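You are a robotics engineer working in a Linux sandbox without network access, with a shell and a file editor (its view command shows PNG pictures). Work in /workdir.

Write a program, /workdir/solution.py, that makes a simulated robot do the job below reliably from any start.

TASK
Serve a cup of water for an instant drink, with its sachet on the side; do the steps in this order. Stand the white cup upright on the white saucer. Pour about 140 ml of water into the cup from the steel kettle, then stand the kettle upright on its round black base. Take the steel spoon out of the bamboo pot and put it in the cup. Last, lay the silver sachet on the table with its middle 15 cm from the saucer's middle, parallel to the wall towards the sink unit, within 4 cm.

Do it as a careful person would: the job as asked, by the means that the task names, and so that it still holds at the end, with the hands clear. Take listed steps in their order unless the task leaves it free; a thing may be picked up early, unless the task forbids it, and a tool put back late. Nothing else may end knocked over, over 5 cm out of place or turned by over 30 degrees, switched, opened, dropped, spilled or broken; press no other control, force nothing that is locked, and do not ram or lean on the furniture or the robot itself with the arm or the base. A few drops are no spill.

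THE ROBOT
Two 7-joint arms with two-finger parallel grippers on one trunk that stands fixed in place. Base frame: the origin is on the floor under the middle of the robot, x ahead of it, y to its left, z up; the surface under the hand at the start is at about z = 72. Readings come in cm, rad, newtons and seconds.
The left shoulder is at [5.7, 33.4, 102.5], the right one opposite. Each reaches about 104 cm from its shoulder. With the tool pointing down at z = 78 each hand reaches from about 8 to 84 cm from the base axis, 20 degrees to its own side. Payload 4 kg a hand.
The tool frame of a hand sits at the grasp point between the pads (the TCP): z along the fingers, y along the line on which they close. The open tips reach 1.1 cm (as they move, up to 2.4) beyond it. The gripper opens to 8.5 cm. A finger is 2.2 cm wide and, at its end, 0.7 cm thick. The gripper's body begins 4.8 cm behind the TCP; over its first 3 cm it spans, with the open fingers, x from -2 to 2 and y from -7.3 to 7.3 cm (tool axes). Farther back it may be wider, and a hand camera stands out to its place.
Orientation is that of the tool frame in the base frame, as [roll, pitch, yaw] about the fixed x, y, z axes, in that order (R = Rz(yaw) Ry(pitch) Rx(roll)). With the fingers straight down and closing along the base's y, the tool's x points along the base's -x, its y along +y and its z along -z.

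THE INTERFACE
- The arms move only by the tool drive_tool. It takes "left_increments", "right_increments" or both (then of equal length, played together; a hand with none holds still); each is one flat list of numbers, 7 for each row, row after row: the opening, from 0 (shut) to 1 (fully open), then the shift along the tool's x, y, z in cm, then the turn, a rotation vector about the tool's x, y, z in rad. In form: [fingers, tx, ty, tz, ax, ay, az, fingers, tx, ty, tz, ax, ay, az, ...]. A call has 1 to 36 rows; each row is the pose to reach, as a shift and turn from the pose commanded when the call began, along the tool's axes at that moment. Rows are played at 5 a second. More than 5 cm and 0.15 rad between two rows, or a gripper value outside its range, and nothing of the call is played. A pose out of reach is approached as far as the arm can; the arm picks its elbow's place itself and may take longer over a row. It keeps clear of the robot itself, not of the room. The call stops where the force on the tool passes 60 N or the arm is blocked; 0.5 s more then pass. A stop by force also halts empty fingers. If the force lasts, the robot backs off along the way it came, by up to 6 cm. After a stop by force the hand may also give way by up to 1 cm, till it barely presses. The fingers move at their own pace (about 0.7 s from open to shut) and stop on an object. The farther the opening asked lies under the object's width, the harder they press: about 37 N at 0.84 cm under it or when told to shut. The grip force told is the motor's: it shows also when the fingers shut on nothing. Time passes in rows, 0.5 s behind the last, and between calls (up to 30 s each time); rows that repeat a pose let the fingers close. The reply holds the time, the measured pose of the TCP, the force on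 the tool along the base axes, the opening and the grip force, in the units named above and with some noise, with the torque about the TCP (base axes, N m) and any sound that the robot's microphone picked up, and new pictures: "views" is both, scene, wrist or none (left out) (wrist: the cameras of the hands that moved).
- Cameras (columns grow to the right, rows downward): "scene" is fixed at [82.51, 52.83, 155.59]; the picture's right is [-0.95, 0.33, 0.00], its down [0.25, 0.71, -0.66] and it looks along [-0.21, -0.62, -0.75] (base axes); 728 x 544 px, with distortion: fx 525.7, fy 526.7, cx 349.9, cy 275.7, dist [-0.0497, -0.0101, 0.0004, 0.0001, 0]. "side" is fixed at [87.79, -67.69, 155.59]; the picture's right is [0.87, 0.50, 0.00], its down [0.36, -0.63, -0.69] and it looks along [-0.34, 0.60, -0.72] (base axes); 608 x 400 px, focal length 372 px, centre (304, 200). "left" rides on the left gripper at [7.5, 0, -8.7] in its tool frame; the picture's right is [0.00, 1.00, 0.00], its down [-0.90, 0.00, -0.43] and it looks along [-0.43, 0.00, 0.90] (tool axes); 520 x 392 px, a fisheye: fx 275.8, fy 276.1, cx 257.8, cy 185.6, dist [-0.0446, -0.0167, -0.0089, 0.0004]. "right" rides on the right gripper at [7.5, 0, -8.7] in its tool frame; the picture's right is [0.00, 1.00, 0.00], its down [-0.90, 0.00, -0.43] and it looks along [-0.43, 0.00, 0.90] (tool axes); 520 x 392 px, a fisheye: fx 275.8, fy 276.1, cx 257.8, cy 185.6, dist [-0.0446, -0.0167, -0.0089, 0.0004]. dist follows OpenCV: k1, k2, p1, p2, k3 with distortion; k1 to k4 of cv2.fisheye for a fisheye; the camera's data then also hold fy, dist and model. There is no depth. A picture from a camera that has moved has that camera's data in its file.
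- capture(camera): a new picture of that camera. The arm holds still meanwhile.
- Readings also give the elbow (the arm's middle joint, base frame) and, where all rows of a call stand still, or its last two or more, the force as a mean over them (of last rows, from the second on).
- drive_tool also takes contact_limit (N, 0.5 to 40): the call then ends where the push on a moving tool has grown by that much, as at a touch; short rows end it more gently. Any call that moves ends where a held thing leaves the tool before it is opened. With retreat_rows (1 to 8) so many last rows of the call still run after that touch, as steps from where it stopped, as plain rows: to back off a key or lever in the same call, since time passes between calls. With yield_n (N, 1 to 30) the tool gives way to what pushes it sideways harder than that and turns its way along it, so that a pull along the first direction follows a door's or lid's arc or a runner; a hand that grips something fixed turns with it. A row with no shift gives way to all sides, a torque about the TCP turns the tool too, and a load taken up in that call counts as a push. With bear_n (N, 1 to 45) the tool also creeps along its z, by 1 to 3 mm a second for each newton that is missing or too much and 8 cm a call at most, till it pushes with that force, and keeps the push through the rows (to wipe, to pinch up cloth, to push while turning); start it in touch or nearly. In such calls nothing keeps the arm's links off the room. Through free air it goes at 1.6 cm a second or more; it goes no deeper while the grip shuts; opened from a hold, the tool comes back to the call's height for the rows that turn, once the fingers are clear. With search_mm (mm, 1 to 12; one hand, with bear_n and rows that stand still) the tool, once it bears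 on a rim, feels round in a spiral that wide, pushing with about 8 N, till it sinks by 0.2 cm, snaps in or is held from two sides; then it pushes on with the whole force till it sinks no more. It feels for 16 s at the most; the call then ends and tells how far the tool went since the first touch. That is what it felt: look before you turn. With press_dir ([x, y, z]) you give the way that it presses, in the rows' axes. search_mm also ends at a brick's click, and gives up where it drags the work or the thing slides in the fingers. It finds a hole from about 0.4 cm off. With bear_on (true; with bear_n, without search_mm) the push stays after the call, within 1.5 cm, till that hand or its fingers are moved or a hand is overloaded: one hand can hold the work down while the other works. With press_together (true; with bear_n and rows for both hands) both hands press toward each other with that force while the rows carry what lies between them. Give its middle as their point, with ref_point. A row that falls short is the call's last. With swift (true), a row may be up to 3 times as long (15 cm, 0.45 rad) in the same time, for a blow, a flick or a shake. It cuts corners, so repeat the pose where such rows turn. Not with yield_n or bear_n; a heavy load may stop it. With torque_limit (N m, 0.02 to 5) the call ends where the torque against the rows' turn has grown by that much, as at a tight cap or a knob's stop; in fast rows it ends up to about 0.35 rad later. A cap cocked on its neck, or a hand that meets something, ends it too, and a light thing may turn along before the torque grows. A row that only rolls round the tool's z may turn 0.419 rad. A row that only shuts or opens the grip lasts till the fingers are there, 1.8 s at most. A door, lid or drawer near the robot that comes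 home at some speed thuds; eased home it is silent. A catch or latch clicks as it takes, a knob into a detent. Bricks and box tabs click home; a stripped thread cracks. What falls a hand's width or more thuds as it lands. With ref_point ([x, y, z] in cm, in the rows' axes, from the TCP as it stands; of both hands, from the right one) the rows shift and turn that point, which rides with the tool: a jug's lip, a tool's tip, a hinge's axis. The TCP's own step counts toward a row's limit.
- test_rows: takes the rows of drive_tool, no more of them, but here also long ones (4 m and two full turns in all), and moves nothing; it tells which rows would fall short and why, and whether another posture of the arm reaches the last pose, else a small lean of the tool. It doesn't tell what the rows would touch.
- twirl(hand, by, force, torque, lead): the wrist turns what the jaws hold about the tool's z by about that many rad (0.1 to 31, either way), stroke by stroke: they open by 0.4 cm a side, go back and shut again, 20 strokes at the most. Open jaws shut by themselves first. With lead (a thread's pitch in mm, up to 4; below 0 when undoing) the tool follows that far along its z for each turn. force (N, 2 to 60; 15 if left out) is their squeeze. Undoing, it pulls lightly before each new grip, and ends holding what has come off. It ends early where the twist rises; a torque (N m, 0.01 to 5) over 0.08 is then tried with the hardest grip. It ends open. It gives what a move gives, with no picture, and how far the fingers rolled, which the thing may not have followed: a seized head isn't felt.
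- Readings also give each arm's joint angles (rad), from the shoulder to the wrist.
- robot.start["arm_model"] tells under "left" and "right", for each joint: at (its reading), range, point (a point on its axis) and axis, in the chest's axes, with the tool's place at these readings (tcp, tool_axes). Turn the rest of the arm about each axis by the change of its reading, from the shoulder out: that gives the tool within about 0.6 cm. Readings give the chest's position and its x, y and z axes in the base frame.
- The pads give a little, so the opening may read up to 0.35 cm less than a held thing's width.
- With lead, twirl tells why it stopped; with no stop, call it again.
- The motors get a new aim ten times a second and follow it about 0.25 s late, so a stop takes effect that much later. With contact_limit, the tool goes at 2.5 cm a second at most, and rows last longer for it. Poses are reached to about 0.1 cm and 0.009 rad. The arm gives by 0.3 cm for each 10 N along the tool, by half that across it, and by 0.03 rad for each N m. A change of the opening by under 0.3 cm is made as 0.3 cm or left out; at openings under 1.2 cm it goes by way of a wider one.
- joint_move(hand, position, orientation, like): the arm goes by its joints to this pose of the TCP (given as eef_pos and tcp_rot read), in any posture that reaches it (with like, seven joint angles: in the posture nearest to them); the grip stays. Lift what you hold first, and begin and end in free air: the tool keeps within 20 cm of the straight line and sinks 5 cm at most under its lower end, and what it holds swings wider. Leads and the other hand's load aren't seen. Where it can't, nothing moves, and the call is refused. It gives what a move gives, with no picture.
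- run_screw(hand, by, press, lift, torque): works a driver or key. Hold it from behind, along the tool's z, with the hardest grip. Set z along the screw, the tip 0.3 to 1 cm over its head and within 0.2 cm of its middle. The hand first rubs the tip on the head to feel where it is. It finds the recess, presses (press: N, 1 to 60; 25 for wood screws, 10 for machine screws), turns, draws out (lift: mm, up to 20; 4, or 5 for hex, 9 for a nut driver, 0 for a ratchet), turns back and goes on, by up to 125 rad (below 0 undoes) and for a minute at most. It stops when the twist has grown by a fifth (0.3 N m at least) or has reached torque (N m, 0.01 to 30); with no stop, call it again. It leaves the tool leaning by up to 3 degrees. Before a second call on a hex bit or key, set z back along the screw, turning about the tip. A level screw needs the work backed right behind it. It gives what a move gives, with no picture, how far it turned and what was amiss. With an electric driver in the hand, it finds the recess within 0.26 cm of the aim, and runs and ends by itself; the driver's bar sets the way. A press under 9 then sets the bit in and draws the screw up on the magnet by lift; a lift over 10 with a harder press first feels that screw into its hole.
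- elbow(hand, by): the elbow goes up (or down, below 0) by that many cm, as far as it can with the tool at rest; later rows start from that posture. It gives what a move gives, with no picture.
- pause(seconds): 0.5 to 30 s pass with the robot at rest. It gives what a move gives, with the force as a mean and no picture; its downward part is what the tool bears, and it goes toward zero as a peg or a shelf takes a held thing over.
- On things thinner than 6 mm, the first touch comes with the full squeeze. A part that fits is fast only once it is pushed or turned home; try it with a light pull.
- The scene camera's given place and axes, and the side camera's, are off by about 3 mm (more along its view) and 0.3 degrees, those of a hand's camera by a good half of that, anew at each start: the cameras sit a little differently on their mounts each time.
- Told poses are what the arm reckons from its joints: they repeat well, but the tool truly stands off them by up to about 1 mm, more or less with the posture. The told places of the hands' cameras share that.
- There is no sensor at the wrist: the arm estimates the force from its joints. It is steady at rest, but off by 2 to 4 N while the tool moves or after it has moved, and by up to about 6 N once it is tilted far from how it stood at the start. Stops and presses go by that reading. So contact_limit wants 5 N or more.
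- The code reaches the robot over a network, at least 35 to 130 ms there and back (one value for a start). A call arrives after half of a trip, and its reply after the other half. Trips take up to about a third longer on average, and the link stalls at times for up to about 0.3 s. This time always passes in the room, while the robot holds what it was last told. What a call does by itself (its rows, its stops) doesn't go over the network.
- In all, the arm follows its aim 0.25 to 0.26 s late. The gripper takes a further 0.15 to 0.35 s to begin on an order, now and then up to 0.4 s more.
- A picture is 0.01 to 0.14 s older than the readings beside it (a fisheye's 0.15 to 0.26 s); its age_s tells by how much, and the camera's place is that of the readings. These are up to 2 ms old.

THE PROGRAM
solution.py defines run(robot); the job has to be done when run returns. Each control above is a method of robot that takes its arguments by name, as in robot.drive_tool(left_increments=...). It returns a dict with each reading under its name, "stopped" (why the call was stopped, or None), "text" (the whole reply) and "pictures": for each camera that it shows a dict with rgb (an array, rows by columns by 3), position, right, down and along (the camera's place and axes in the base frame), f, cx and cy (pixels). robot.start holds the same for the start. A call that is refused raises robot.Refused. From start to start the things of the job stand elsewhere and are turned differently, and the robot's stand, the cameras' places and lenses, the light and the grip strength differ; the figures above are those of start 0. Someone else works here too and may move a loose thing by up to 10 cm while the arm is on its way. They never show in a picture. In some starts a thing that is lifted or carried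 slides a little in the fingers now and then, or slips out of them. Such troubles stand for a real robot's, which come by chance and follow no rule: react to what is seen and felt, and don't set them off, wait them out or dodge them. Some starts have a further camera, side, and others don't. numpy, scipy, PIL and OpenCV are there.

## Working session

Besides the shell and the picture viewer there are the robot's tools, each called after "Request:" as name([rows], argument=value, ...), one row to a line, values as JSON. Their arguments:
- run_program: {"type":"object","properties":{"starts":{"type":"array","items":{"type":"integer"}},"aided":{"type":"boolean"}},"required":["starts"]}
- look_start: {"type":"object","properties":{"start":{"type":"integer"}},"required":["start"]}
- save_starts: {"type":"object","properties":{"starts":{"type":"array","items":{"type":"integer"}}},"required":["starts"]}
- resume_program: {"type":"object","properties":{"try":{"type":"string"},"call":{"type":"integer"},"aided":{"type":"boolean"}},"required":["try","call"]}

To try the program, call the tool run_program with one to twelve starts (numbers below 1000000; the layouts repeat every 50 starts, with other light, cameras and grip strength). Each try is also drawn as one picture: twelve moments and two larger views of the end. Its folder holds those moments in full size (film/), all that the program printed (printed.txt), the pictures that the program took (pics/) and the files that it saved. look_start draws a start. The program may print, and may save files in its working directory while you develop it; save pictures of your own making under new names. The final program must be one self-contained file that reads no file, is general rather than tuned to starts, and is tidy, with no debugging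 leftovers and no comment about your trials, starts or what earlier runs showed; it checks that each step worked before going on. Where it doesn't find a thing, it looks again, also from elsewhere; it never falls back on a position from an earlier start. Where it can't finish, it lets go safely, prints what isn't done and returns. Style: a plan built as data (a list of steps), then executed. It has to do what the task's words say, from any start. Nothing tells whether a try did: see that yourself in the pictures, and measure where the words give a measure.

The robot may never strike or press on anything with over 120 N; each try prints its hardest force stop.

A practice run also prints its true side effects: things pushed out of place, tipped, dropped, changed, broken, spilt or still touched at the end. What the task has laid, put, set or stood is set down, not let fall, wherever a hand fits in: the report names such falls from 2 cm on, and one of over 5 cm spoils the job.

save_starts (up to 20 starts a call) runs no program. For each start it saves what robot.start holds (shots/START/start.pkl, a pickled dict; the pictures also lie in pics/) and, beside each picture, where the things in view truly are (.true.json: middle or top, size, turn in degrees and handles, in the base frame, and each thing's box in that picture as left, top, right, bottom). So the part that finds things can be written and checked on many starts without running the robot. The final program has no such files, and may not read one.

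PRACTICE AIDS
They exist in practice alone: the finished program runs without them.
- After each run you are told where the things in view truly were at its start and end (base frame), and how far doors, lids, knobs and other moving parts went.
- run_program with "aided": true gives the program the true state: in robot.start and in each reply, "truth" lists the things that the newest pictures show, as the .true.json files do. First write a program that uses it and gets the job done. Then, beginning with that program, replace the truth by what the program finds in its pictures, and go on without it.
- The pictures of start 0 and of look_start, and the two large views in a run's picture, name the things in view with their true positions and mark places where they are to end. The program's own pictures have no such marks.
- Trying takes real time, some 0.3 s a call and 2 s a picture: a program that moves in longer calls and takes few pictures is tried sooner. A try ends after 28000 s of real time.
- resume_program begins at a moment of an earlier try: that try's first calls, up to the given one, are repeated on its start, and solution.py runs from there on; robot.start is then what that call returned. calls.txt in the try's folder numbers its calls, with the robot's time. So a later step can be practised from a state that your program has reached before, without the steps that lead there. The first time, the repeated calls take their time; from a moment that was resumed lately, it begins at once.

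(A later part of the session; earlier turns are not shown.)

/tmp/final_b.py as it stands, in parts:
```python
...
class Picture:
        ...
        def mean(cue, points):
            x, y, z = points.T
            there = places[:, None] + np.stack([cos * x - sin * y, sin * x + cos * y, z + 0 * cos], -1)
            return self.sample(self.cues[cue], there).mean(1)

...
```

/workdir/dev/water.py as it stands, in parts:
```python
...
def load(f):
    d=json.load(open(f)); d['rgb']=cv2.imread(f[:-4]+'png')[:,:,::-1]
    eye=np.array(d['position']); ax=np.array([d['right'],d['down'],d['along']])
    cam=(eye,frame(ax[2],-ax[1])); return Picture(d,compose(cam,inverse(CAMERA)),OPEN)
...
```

View /tmp/w.png

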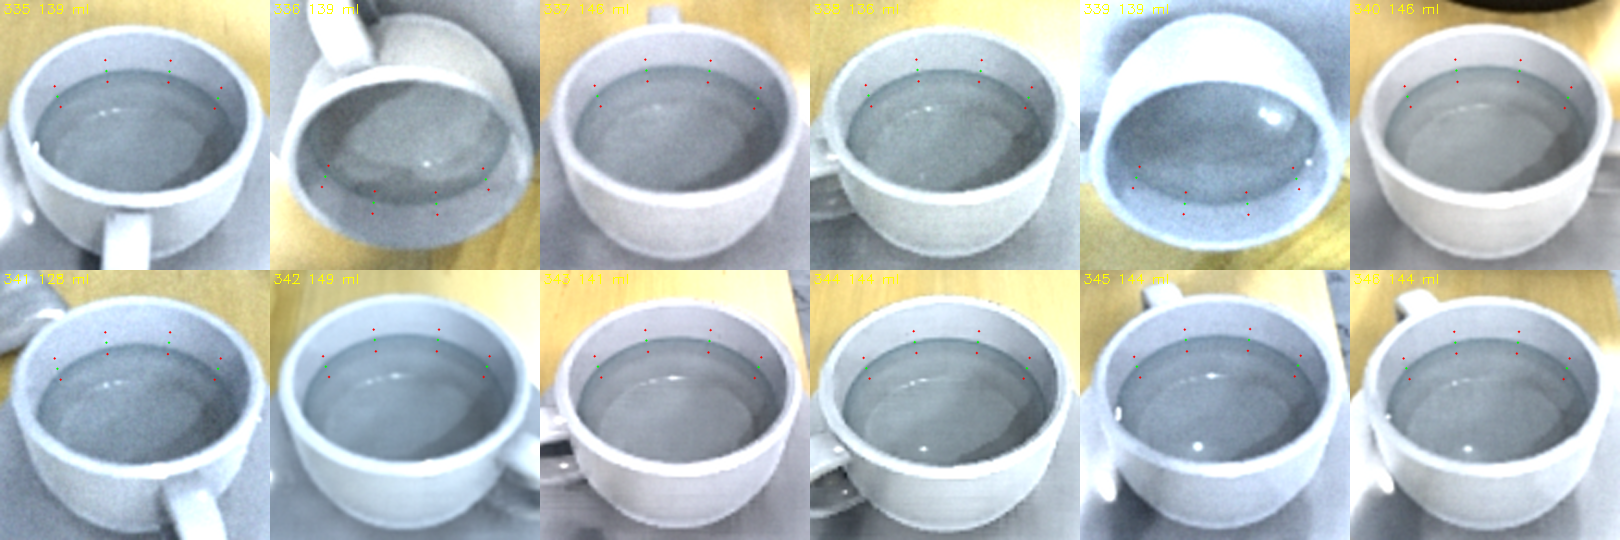

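View /tmp/v.png

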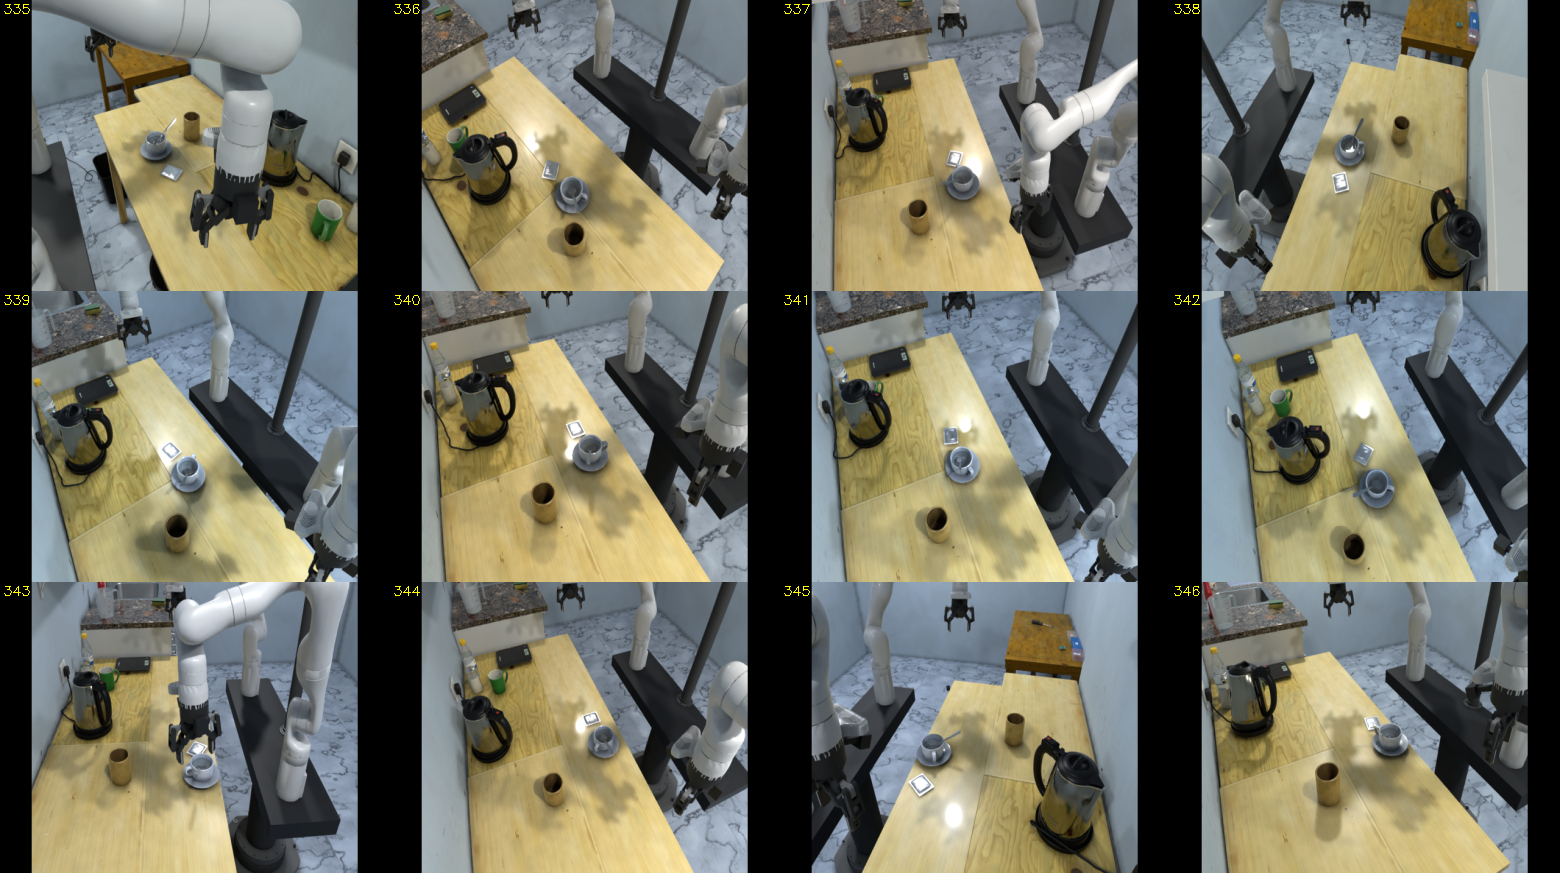

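Request:
run_program(starts=[347,348,349,350,351,352,353,354,355,356,357,358])

```text
start 347: the program ran to its end; ended at 558 s after 340 calls; force stops 0; side effects: none; picture: runs/051_start347/film.png
truly, at the start (base frame, cm): cup middle [37.2, 29.6, 75.0], turned -12.0 degrees; saucer middle [44.5, 2.7, 72.9], turned -90.0 degrees; electric kettle middle [55.5, -36.4, 82.9], turned -42.0 degrees; kettle base top [88.8, -36.9, 73.6], turned 32.0 degrees; spoon middle [68.7, 16.1, 79.9], turned 142.0 degrees; drink sachet middle [95.8, 4.3, 72.5], turned -139.0 degrees; pale worktable top top [67.7, -14.0, 72.0], turned -90.0 degrees; kettle lid middle [52.9, -34.0, 92.6], turned to -0.0 degrees (shut 0.0, open 78.0); kettle switch middle [60.9, -41.1, 93.7], turned to 0.0 degrees (shut 0.0, open 14.0); bamboo pot middle [70.0, 15.0, 77.0], turned -90.0 degrees
truly, at the end (base frame, cm): cup middle [46.0, 2.7, 75.5], turned -15.0 degrees; saucer middle [44.5, 2.7, 72.9], turned -90.0 degrees; electric kettle middle [85.7, -35.3, 84.5], turned 147.0 degrees; kettle base top [88.8, -37.0, 73.6], turned 32.0 degrees; spoon middle [48.2, 5.5, 78.1], turned -146.0 degrees; drink sachet middle [44.5, -11.6, 72.5], turned -140.0 degrees; pale worktable top top [67.7, -14.0, 72.0], turned -90.0 degrees; kettle switch middle [79.8, -31.5, 95.4], turned to 0.0 degrees (shut 0.0, open 14.0)
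truly, parts that move: kettle lid turns from 0 (shut) to 78 (open) degrees: -0 at the start, -0 to -0 on the way, -0 at the end; kettle switch turns from 0 (shut) to 14 (open) degrees: 0 at the start, 0 to 0 on the way, 0 at the end
Trouble while trying to put the spoon in the cup: left hand: stopped in row 4 (left hand): the held thing left the tool; the commanded pose is now the measured one.
The cup is served.

start 348: the program ran to its end; ended at 506 s after 299 calls; force stops 0; side effects: none; picture: runs/051_start348/film.png
truly, at the start (base frame, cm): cup middle [47.7, 27.0, 75.0], turned 13.0 degrees; saucer middle [51.3, 8.9, 72.9], turned -90.0 degrees; electric kettle middle [50.7, -39.9, 82.9], turned -127.0 degrees; kettle base top [80.2, -23.9, 73.6], turned -154.0 degrees; spoon middle [73.7, 21.1, 79.9], turned 142.0 degrees; drink sachet middle [88.7, -6.9, 72.5], turned 151.0 degrees; pale worktable top top [72.7, -9.0, 72.0], turned -90.0 degrees; kettle lid middle [52.8, -37.1, 92.6], turned to -0.0 degrees (shut 0.0, open 78.0); kettle switch middle [46.5, -45.6, 93.7], turned to 0.0 degrees (shut 0.0, open 14.0); bamboo pot middle [75.0, 20.0, 77.0], turned -90.0 degrees; kettle base middle [80.2, -23.9, 73.2], turned -154.0 degrees
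truly, at the end (base frame, cm): cup middle [52.6, 9.3, 75.5], turned 11.0 degrees; saucer middle [51.3, 8.9, 72.9], turned -90.0 degrees; electric kettle middle [77.0, -23.6, 84.5], turned 168.0 degrees; kettle base top [80.2, -23.9, 73.6], turned -154.0 degrees; spoon middle [51.1, 13.3, 78.1], turned -90.0 degrees; drink sachet middle [51.2, -5.5, 72.5], turned -164.0 degrees; pale worktable top top [72.7, -9.0, 72.0], turned -90.0 degrees; kettle switch middle [70.0, -22.1, 95.3], turned to 0.0 degrees (shut 0.0, open 14.0)
truly, parts that move: kettle lid turns from 0 (shut) to 78 (open) degrees: -0 at the start, -0 to -0 on the way, -0 at the end; kettle switch turns from 0 (shut) to 14 (open) degrees: 0 at the start, 0 to 0 on the way, 0 at the end; kitchen scale tare button slides from 0 (shut) to 2 (open) mm: -0 at the start, -0 to -0 on the way, -0 at the end
Trouble while trying to pour the water into the cup: the kettle seems to have moved.
The cup is served.

start 349: the program ran to its end; ended at 490 s after 308 calls; force stops 0; side effects: none; picture: runs/051_start349/film.png
truly, at the start (base frame, cm): cup middle [39.9, 17.9, 75.0], turned 38.0 degrees; saucer middle [59.4, -2.7, 72.9], turned -90.0 degrees; electric kettle middle [51.8, -45.1, 82.9], turned -61.0 degrees; kettle base top [91.1, -23.4, 73.6], turned 179.0 degrees; spoon middle [68.7, 16.1, 79.9], turned 142.0 degrees; drink sachet middle [91.6, 12.9, 72.5], turned -86.0 degrees; pale worktable top top [67.7, -14.0, 72.0], turned -90.0 degrees; kettle lid middle [50.1, -42.1, 92.6], turned to -0.0 degrees (shut 0.0, open 78.0); bamboo pot middle [70.0, 15.0, 77.0], turned -90.0 degrees; kettle switch middle [55.3, -51.4, 93.7], turned to 0.0 degrees (shut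 0.0, open 14.0)
truly, at the end (base frame, cm): cup middle [61.0, -1.8, 75.5], turned 40.0 degrees; saucer middle [59.5, -2.7, 72.9], turned -90.0 degrees; electric kettle middle [88.4, -21.9, 84.5], turned 147.0 degrees; kettle base top [91.1, -23.4, 73.6], turned 180.0 degrees; spoon middle [64.2, -3.1, 78.1], turned 175.0 degrees; drink sachet middle [59.7, -17.2, 72.5], turned 0.0 degrees; pale worktable top top [67.7, -14.0, 72.0], turned -90.0 degrees
truly, parts that move: kettle lid turns from 0 (shut) to 78 (open) degrees: -0 at the start, -0 to -0 on the way, -0 at the end; kettle switch turns from 0 (shut) to 14 (open) degrees: 0 at the start, 0 to 0 on the way, 0 at the end; kitchen scale tare button slides from 0 (shut) to 2 (open) mm: -0 at the start, -0 to -0 on the way, -0 at the end
Trouble while trying to lay the sachet beside the saucer: left hand: stopped in row 21 (left hand): the held thing left the tool; the commanded pose is now the measured one.
The cup is served.

start 350: the program ran to its end; ended at 449 s after 295 calls; force stops 0; side effects: none; picture: runs/051_start350/film.png
truly, at the start (base frame, cm): cup middle [64.8, 25.8, 75.0], turned 114.0 degrees; saucer middle [48.3, 7.2, 72.9], turned -90.0 degrees; electric kettle middle [49.8, -36.2, 82.9], turned -114.0 degrees; kettle base top [95.8, -25.8, 73.6], turned 162.0 degrees; spoon middle [78.7, 21.1, 79.9], turned 142.0 degrees; drink sachet middle [80.5, 3.9, 72.5], turned -63.0 degrees; pale worktable top top [77.7, -9.0, 72.0], turned -90.0 degrees; kettle lid middle [51.2, -33.0, 92.6], turned to -0.0 degrees (shut 0.0, open 78.0); kettle switch middle [46.8, -42.7, 93.7], turned to 0.0 degrees (shut 0.0, open 14.0)
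truly, at the end (base frame, cm): cup middle [48.0, 8.1, 75.5], turned 125.0 degrees; saucer middle [48.7, 7.3, 72.9], turned -89.0 degrees; electric kettle middle [93.5, -23.2, 84.5], turned 128.0 degrees; kettle base top [95.8, -25.8, 73.6], turned 162.0 degrees; spoon middle [53.0, 7.7, 78.1], turned -173.0 degrees; drink sachet middle [49.4, -8.5, 72.5], turned 27.0 degrees; pale worktable top top [77.7, -9.0, 72.0], turned -90.0 degrees
truly, parts that move: kettle lid turns from 0 (shut) to 78 (open) degrees: -0 at the start, -0 to -0 on the way, -0 at the end; kettle switch turns from 0 (shut) to 14 (open) degrees: 0 at the start, 0 to 0 on the way, 0 at the end
The cup is served.

start 351: the program ran to its end; ended at 465 s after 265 calls; force stops 0; side effects: none; picture: runs/051_start351/film.png
truly, at the start (base frame, cm): cup middle [54.5, 38.1, 75.0], turned 6.0 degrees; saucer middle [42.6, -7.7, 72.9], turned -90.0 degrees; electric kettle middle [47.4, -40.3, 82.9], turned -30.0 degrees; kettle base top [90.6, -21.6, 73.6], turned -114.0 degrees; spoon middle [73.7, 16.1, 79.9], turned 142.0 degrees; drink sachet middle [63.4, 0.7, 72.5], turned -41.0 degrees; pale worktable top top [72.7, -14.0, 72.0], turned -90.0 degrees; kettle lid middle [44.4, -38.6, 92.6], turned to -0.0 degrees (shut 0.0, open 78.0); kettle switch middle [53.6, -43.8, 93.7], turned to 0.0 degrees (shut 0.0, open 14.0); bamboo pot middle [75.0, 15.0, 77.0], turned -90.0 degrees; tear strip middle [66.1, 3.8, 72.5], turned -41.0 degrees
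truly, at the end (base frame, cm): cup middle [44.0, -7.8, 75.5], turned 5.0 degrees; saucer middle [42.6, -7.7, 72.9], turned -90.0 degrees; electric kettle middle [88.0, -20.2, 84.5], turned 148.0 degrees; kettle base top [90.6, -21.6, 73.6], turned -114.0 degrees; spoon middle [44.0, -3.8, 78.1], turned -102.0 degrees; drink sachet middle [43.5, -23.3, 72.5], turned 50.0 degrees; pale worktable top top [72.7, -14.0, 72.0], turned -90.0 degrees; tear strip middle [40.3, -20.6, 72.5], turned 50.0 degrees
truly, parts that move: kettle lid turns from 0 (shut) to 78 (open) degrees: -0 at the start, -0 to -0 on the way, -0 at the end; kettle switch turns from 0 (shut) to 14 (open) degrees: 0 at the start, 0 to 0 on the way, 0 at the end
The cup is served.

start 352: the program ran to its end; ended at 459 s after 270 calls; force stops 0; side effects: none; picture: runs/051_start352/film.png
truly, at the start (base frame, cm): cup middle [44.7, 48.5, 75.0], turned 159.0 degrees; saucer middle [35.7, -3.2, 72.9], turned -90.0 degrees; electric kettle middle [43.2, -27.5, 82.9], turned 54.0 degrees; kettle base top [88.8, -31.9, 73.6], turned -1.0 degrees; spoon middle [68.7, 21.1, 79.9], turned 142.0 degrees; drink sachet middle [69.4, -16.7, 72.5], turned -82.0 degrees; pale worktable top top [67.7, -9.0, 72.0], turned -90.0 degrees; kettle switch middle [47.4, -21.7, 93.7], turned to 0.0 degrees (shut 0.0, open 14.0); kettle lid middle [41.1, -30.3, 92.6], turned to -0.0 degrees (shut 0.0, open 78.0); bamboo pot middle [70.0, 20.0, 77.0], turned -90.0 degrees
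truly, at the end (base frame, cm): cup middle [34.6, -2.9, 75.5], turned 160.0 degrees; saucer middle [35.7, -3.2, 72.9], turned -90.0 degrees; electric kettle middle [86.0, -30.6, 84.5], turned 148.0 degrees; kettle base top [88.9, -32.1, 73.6], turned 0.0 degrees; spoon middle [38.1, 0.3, 78.1], turned -126.0 degrees; drink sachet middle [35.4, -18.8, 72.5], turned -37.0 degrees; pale worktable top top [67.7, -9.0, 72.0], turned -90.0 degrees; kettle switch middle [79.9, -26.8, 95.3], turned to 0.0 degrees (shut 0.0, open 14.0); kitchen scale tare button middle [63.4, -75.5, 73.9], slid to -0.0 (shut 0.0, open 0.2)
truly, parts that move: kettle switch turns from 0 (shut) to 14 (open) degrees: 0 at the start, 0 to 0 on the way, 0 at the end; kettle lid turns from 0 (shut) to 78 (open) degrees: -0 at the start, -0 to -0 on the way, -0 at the end; kitchen scale tare button slides from 0 (shut) to 2 (open) mm: -0 at the start, -0 to -0 on the way, -0 at the end
The cup is served.

start 353: the program ran to its end; ended at 471 s after 279 calls; force stops 0; side effects: none; picture: runs/051_start353/film.png
truly, at the start (base frame, cm): cup middle [41.3, 23.9, 75.0], turned -113.0 degrees; saucer middle [64.1, 1.2, 72.9], turned -90.0 degrees; electric kettle middle [53.2, -31.2, 82.9], turned -133.0 degrees; kettle base top [93.4, -20.4, 73.6], turned 103.0 degrees; spoon middle [73.7, 21.1, 79.9], turned 142.0 degrees; drink sachet middle [70.8, -22.2, 72.5], turned 100.0 degrees; pale worktable top top [72.7, -9.0, 72.0], turned -90.0 degrees; kettle lid middle [55.6, -28.6, 92.6], turned to -0.0 degrees (shut 0.0, open 78.0); kettle switch middle [48.3, -36.4, 93.7], turned to 0.0 degrees (shut 0.0, open 14.0); bamboo pot middle [75.0, 20.0, 77.0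], turned -90.0 degrees
truly, at the end (base frame, cm): cup middle [63.5, -0.1, 75.5], turned -115.0 degrees; saucer middle [64.1, 1.2, 72.9], turned -90.0 degrees; electric kettle middle [90.5, -17.7, 85.4], turned 133.0 degrees; kettle base top [93.7, -20.6, 73.6], turned 103.0 degrees; spoon middle [67.9, 2.9, 78.1], turned -157.0 degrees; drink sachet middle [63.8, -13.6, 72.5], turned -125.0 degrees; pale worktable top top [72.7, -9.0, 72.0], turned -90.0 degrees
truly, parts that move: kettle lid turns from 0 (shut) to 78 (open) degrees: -0 at the start, -0 to -0 on the way, -0 at the end; kettle switch turns from 0 (shut) to 14 (open) degrees: 0 at the start, 0 to 0 on the way, 0 at the end
The cup is served.

start 354: the program ran to its end; ended at 508 s after 309 calls; force stops 0; side effects: none; picture: runs/051_start354/film.png
truly, at the start (base frame, cm): cup middle [46.8, 34.2, 75.0], turned 92.0 degrees; saucer middle [52.5, 3.0, 72.9], turned -90.0 degrees; electric kettle middle [55.2, -33.5, 82.9], turned 53.0 degrees; kettle base top [93.8, -36.9, 73.6], turned -9.0 degrees; spoon middle [73.7, 16.1, 79.9], turned 142.0 degrees; drink sachet middle [94.5, 0.2, 72.5], turned 166.0 degrees; pale worktable top top [72.7, -14.0, 72.0], turned -90.0 degrees; kettle switch middle [59.5, -27.8, 93.7], turned to 0.0 degrees (shut 0.0, open 14.0); kettle lid middle [53.0, -36.3, 92.6], turned to -0.0 degrees (shut 0.0, open 78.0); bamboo pot middle [75.0, 15.0, 77.0], turned -90.0 degrees
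truly, at the end (base frame, cm): cup middle [52.2, 4.2, 75.5], turned 96.0 degrees; saucer middle [52.5, 3.0, 72.9], turned -90.0 degrees; electric kettle middle [91.0, -34.6, 84.5], turned 138.0 degrees; kettle base top [93.8, -36.9, 73.6], turned -9.0 degrees; spoon middle [56.5, 3.8, 78.1], turned -168.0 degrees; drink sachet middle [52.2, -11.7, 72.5], turned -147.0 degrees; pale worktable top top [72.7, -14.0, 72.0], turned -90.0 degrees
truly, parts that move: kettle switch turns from 0 (shut) to 14 (open) degrees: 0 at the start, 0 to 0 on the way, -0 at the end; kettle lid turns from 0 (shut) to 78 (open) degrees: -0 at the start, -0 to -0 on the way, -0 at the end
Trouble while trying to put the spoon in the cup: the left fingers closed to 0.0 cm.
The cup is served.

start 355: the program ran to its end; ended at 500 s after 297 calls; force stops 0; side effects: none; picture: runs/051_start355/film.png
truly, at the start (base frame, cm): cup middle [55.2, 45.0, 75.0], turned 52.0 degrees; saucer middle [56.5, 5.5, 72.9], turned -90.0 degrees; electric kettle middle [45.5, -27.0, 82.9], turned 64.0 degrees; kettle base top [82.4, -27.0, 73.6], turned 168.0 degrees; spoon middle [73.7, 21.1, 79.9], turned 142.0 degrees; drink sachet middle [91.6, 8.0, 72.5], turned -140.0 degrees; pale worktable top top [72.7, -9.0, 72.0], turned -90.0 degrees; kettle switch middle [48.7, -20.6, 93.7], turned to 0.0 degrees (shut 0.0, open 14.0); kettle lid middle [44.0, -30.1, 92.6], turned to -0.0 degrees (shut 0.0, open 78.0); bamboo pot middle [75.0, 20.0, 77.0], turned -90.0 degrees
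truly, at the end (base frame, cm): cup middle [57.6, 6.4, 75.5], turned 48.0 degrees; saucer middle [56.5, 5.5, 72.9], turned -90.0 degrees; electric kettle middle [80.5, -24.1, 84.5], turned 119.0 degrees; kettle base top [82.4, -27.0, 73.6], turned 168.0 degrees; spoon middle [61.0, 5.6, 78.1], turned -175.0 degrees; drink sachet middle [57.0, -9.2, 72.5], turned 175.0 degrees; pale worktable top top [72.7, -9.0, 72.0], turned -90.0 degrees
truly, parts that move: kettle switch turns from 0 (shut) to 14 (open) degrees: 0 at the start, 0 to 0 on the way, 0 at the end; kettle lid turns from 0 (shut) to 78 (open) degrees: -0 at the start, -0 to -0 on the way, -0 at the end
The cup is served.

start 356: the program ran to its end; ended at 478 s after 287 calls; force stops 0; side effects: none; picture: runs/051_start356/film.png
truly, at the start (base frame, cm): cup middle [47.5, 42.9, 75.0], turned -135.0 degrees; saucer middle [40.8, 9.9, 72.9], turned -90.0 degrees; electric kettle middle [43.1, -29.5, 82.9], turned -43.0 degrees; kettle base top [92.1, -18.5, 73.6], turned 87.0 degrees; spoon middle [68.7, 26.1, 79.9], turned 142.0 degrees; drink sachet middle [70.8, -8.3, 72.5], turned 85.0 degrees; pale worktable top top [67.7, -4.0, 72.0], turned -90.0 degrees; kettle lid middle [40.5, -27.1, 92.6], turned to -0.0 degrees (shut 0.0, open 78.0); kettle switch middle [48.3, -34.4, 93.7], turned to 0.0 degrees (shut 0.0, open 14.0); bamboo pot middle [70.0, 25.0, 77.0], turned -90.0 degrees; tear strip middle [66.7, -7.9, 72.5], turned 85.0 degrees
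truly, at the end (base frame, cm): cup middle [39.9, 9.0, 75.5], turned -135.0 degrees; saucer middle [40.8, 9.9, 72.9], turned -90.0 degrees; electric kettle middle [89.8, -16.6, 85.0], turned 148.0 degrees; kettle base top [92.1, -18.5, 73.6], turned 87.0 degrees; spoon middle [43.0, 13.7, 78.1], turned -122.0 degrees; drink sachet middle [40.7, -5.8, 72.5], turned -6.0 degrees; pale worktable top top [67.7, -4.0, 72.0], turned -90.0 degrees; kitchen scale tare button middle [63.4, -70.5, 73.9], slid to -0.0 (shut 0.0, open 0.2)
truly, parts that move: kettle lid turns from 0 (shut) to 78 (open) degrees: -0 at the start, -0 to -0 on the way, -0 at the end; kettle switch turns from 0 (shut) to 14 (open) degrees: 0 at the start, 0 to 0 on the way, -0 at the end; kitchen scale tare button slides from 0 (shut) to 2 (open) mm: -0 at the start, -0 to -0 on the way, -0 at the end
Trouble while trying to stand the kettle on its base: the right arm finds no clear way.
The cup is served.

start 357: the program ran to its end; ended at 515 s after 305 calls; force stops 0; side effects: none; picture: runs/051_start357/film.png
truly, at the start (base frame, cm): cup middle [34.4, 21.7, 75.0], turned 70.0 degrees; saucer middle [31.3, 0.6, 72.9], turned -90.0 degrees; electric kettle middle [40.5, -26.8, 82.9], turned 44.0 degrees; kettle base top [77.0, -28.7, 73.6], turned -156.0 degrees; spoon middle [58.7, 16.1, 79.9], turned 142.0 degrees; drink sachet middle [89.0, -9.5, 72.5], turned -140.0 degrees; pale worktable top top [57.7, -14.0, 72.0], turned -90.0 degrees; kettle switch middle [45.6, -21.8, 93.7], turned to 0.0 degrees (shut 0.0, open 14.0); kettle lid middle [38.0, -29.3, 92.6], turned to -0.0 degrees (shut 0.0, open 78.0); bamboo pot middle [60.0, 15.0, 77.0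], turned -90.0 degrees; kettle base middle [77.0, -28.7, 73.2], turned -156.0 degrees
truly, at the end (base frame, cm): cup middle [31.5, 1.8, 75.5], turned 72.0 degrees; saucer middle [31.3, 0.6, 72.9], turned -90.0 degrees; electric kettle middle [73.9, -27.8, 84.5], turned 159.0 degrees; kettle base top [77.0, -28.7, 73.6], turned -156.0 degrees; spoon middle [34.4, 2.1, 79.0], turned -157.0 degrees; drink sachet middle [31.1, -15.0, 72.5], turned -5.0 degrees; pale worktable top top [57.7, -14.0, 72.0], turned -90.0 degrees; kettle switch middle [67.2, -25.2, 95.3], turned to 0.0 degrees (shut 0.0, open 14.0); kettle lid middle [77.1, -29.0, 94.2], turned to -0.0 degrees (shut 0.0, open 78.0); mug middle [73.0, -52.0, 76.7], turned -150.0 degrees; kitchen scale middle [62.0, -75.0, 72.9], turned -90.0 degrees
truly, parts that move: kettle switch turns from 0 (shut) to 14 (open) degrees: 0 at the start, 0 to 0 on the way, 0 at the end; kettle lid turns from 0 (shut) to 78 (open) degrees: -0 at the start, -0 to -0 on the way, -0 at the end; kitchen scale tare button slides from 0 (shut) to 2 (open) mm: -0 at the start, -0 to -0 on the way, -0 at the end
Trouble while trying to put the spoon in the cup: left hand: stopped in row 10 (left hand): the held thing left the tool; the commanded pose is now the measured one.
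The cup is served.

start 358: the program ran to its end; ended at 465 s after 293 calls; force stops 0; side effects: none; picture: runs/051_start358/film.png
truly, at the start (base frame, cm): cup middle [42.6, 13.9, 75.0], turned 36.0 degrees; saucer middle [59.1, 3.8, 72.9], turned -90.0 degrees; electric kettle middle [60.4, -39.6, 82.9], turned 10.0 degrees; kettle base top [93.3, -29.8, 74.1], turned 62.0 degrees; spoon middle [73.7, 21.1, 79.9], turned 141.0 degrees; drink sachet middle [66.2, 15.5, 72.5], turned -99.0 degrees; pale worktable top top [72.7, -9.0, 72.0], turned -90.0 degrees; kettle lid middle [56.9, -40.2, 92.6], turned to -0.0 degrees (shut 0.0, open 78.0); kettle switch middle [67.4, -38.4, 93.7], turned to 0.0 degrees (shut 0.0, open 14.0)
truly, at the end (base frame, cm): cup middle [60.2, 4.5, 75.5], turned 36.0 degrees; saucer middle [59.1, 3.8, 72.9], turned -90.0 degrees; electric kettle middle [91.2, -28.4, 85.4], turned 137.0 degrees; kettle base top [93.6, -29.8, 74.0], turned 61.0 degrees; spoon middle [62.6, 1.2, 78.1], turned 140.0 degrees; drink sachet middle [58.6, -11.0, 72.5], turned -100.0 degrees; pale worktable top top [72.7, -9.0, 72.0], turned -90.0 degrees
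truly, parts that move: kettle lid turns from 0 (shut) to 78 (open) degrees: -0 at the start, -0 to -0 on the way, -0 at the end; kettle switch turns from 0 (shut) to 14 (open) degrees: 0 at the start, 0 to 0 on the way, -0 at the end; kitchen scale tare button slides from 0 (shut) to 2 (open) mm: -0 at the start, -0 to -0 on the way, -0 at the end
The cup is served.
```

```bash
cd /workdir; export OMP_NUM_THREADS=1; python3 dev/water.py 051; python3 - <<'EOF'
import glob,json,cv2,numpy as np
w=cv2.imread('/tmp/v.png'); row=[]
for r in ['051_start353','051_start356','051_start358','050_start345']:
    fs=[f for f in sorted(glob.glob(f'runs/{r}/pics/*_right.json')) if 94.5<json.load(open(f))['position'][2]<99.5 and 0.6<-json.load(open(f))['along'][2]<0.9 and json.load(open(f))['position'][0]>60]
    im=cv2.imread(fs[-1][:-4]+'png').astype(float); im=np.clip(im*min(2,120/im.mean()),0,255).astype(np.uint8); im=cv2.resize(im,(405,305)); cv2.putText(im,r[-3:],(3,14),0,0.5,(0,255,255),1); row.append(im)
cv2.imwrite('/tmp/v.png',np.vstack([w,np.hstack(row)]))
EOF
```

```text
['347 139 ml', '348 136 ml', '349 139 ml', '350 149 ml', '351 139 ml', '352 144 ml', '353 136 ml', '354 141 ml', '355 141 ml', '356 141 ml', '357 136 ml', '358 139 ml']
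```

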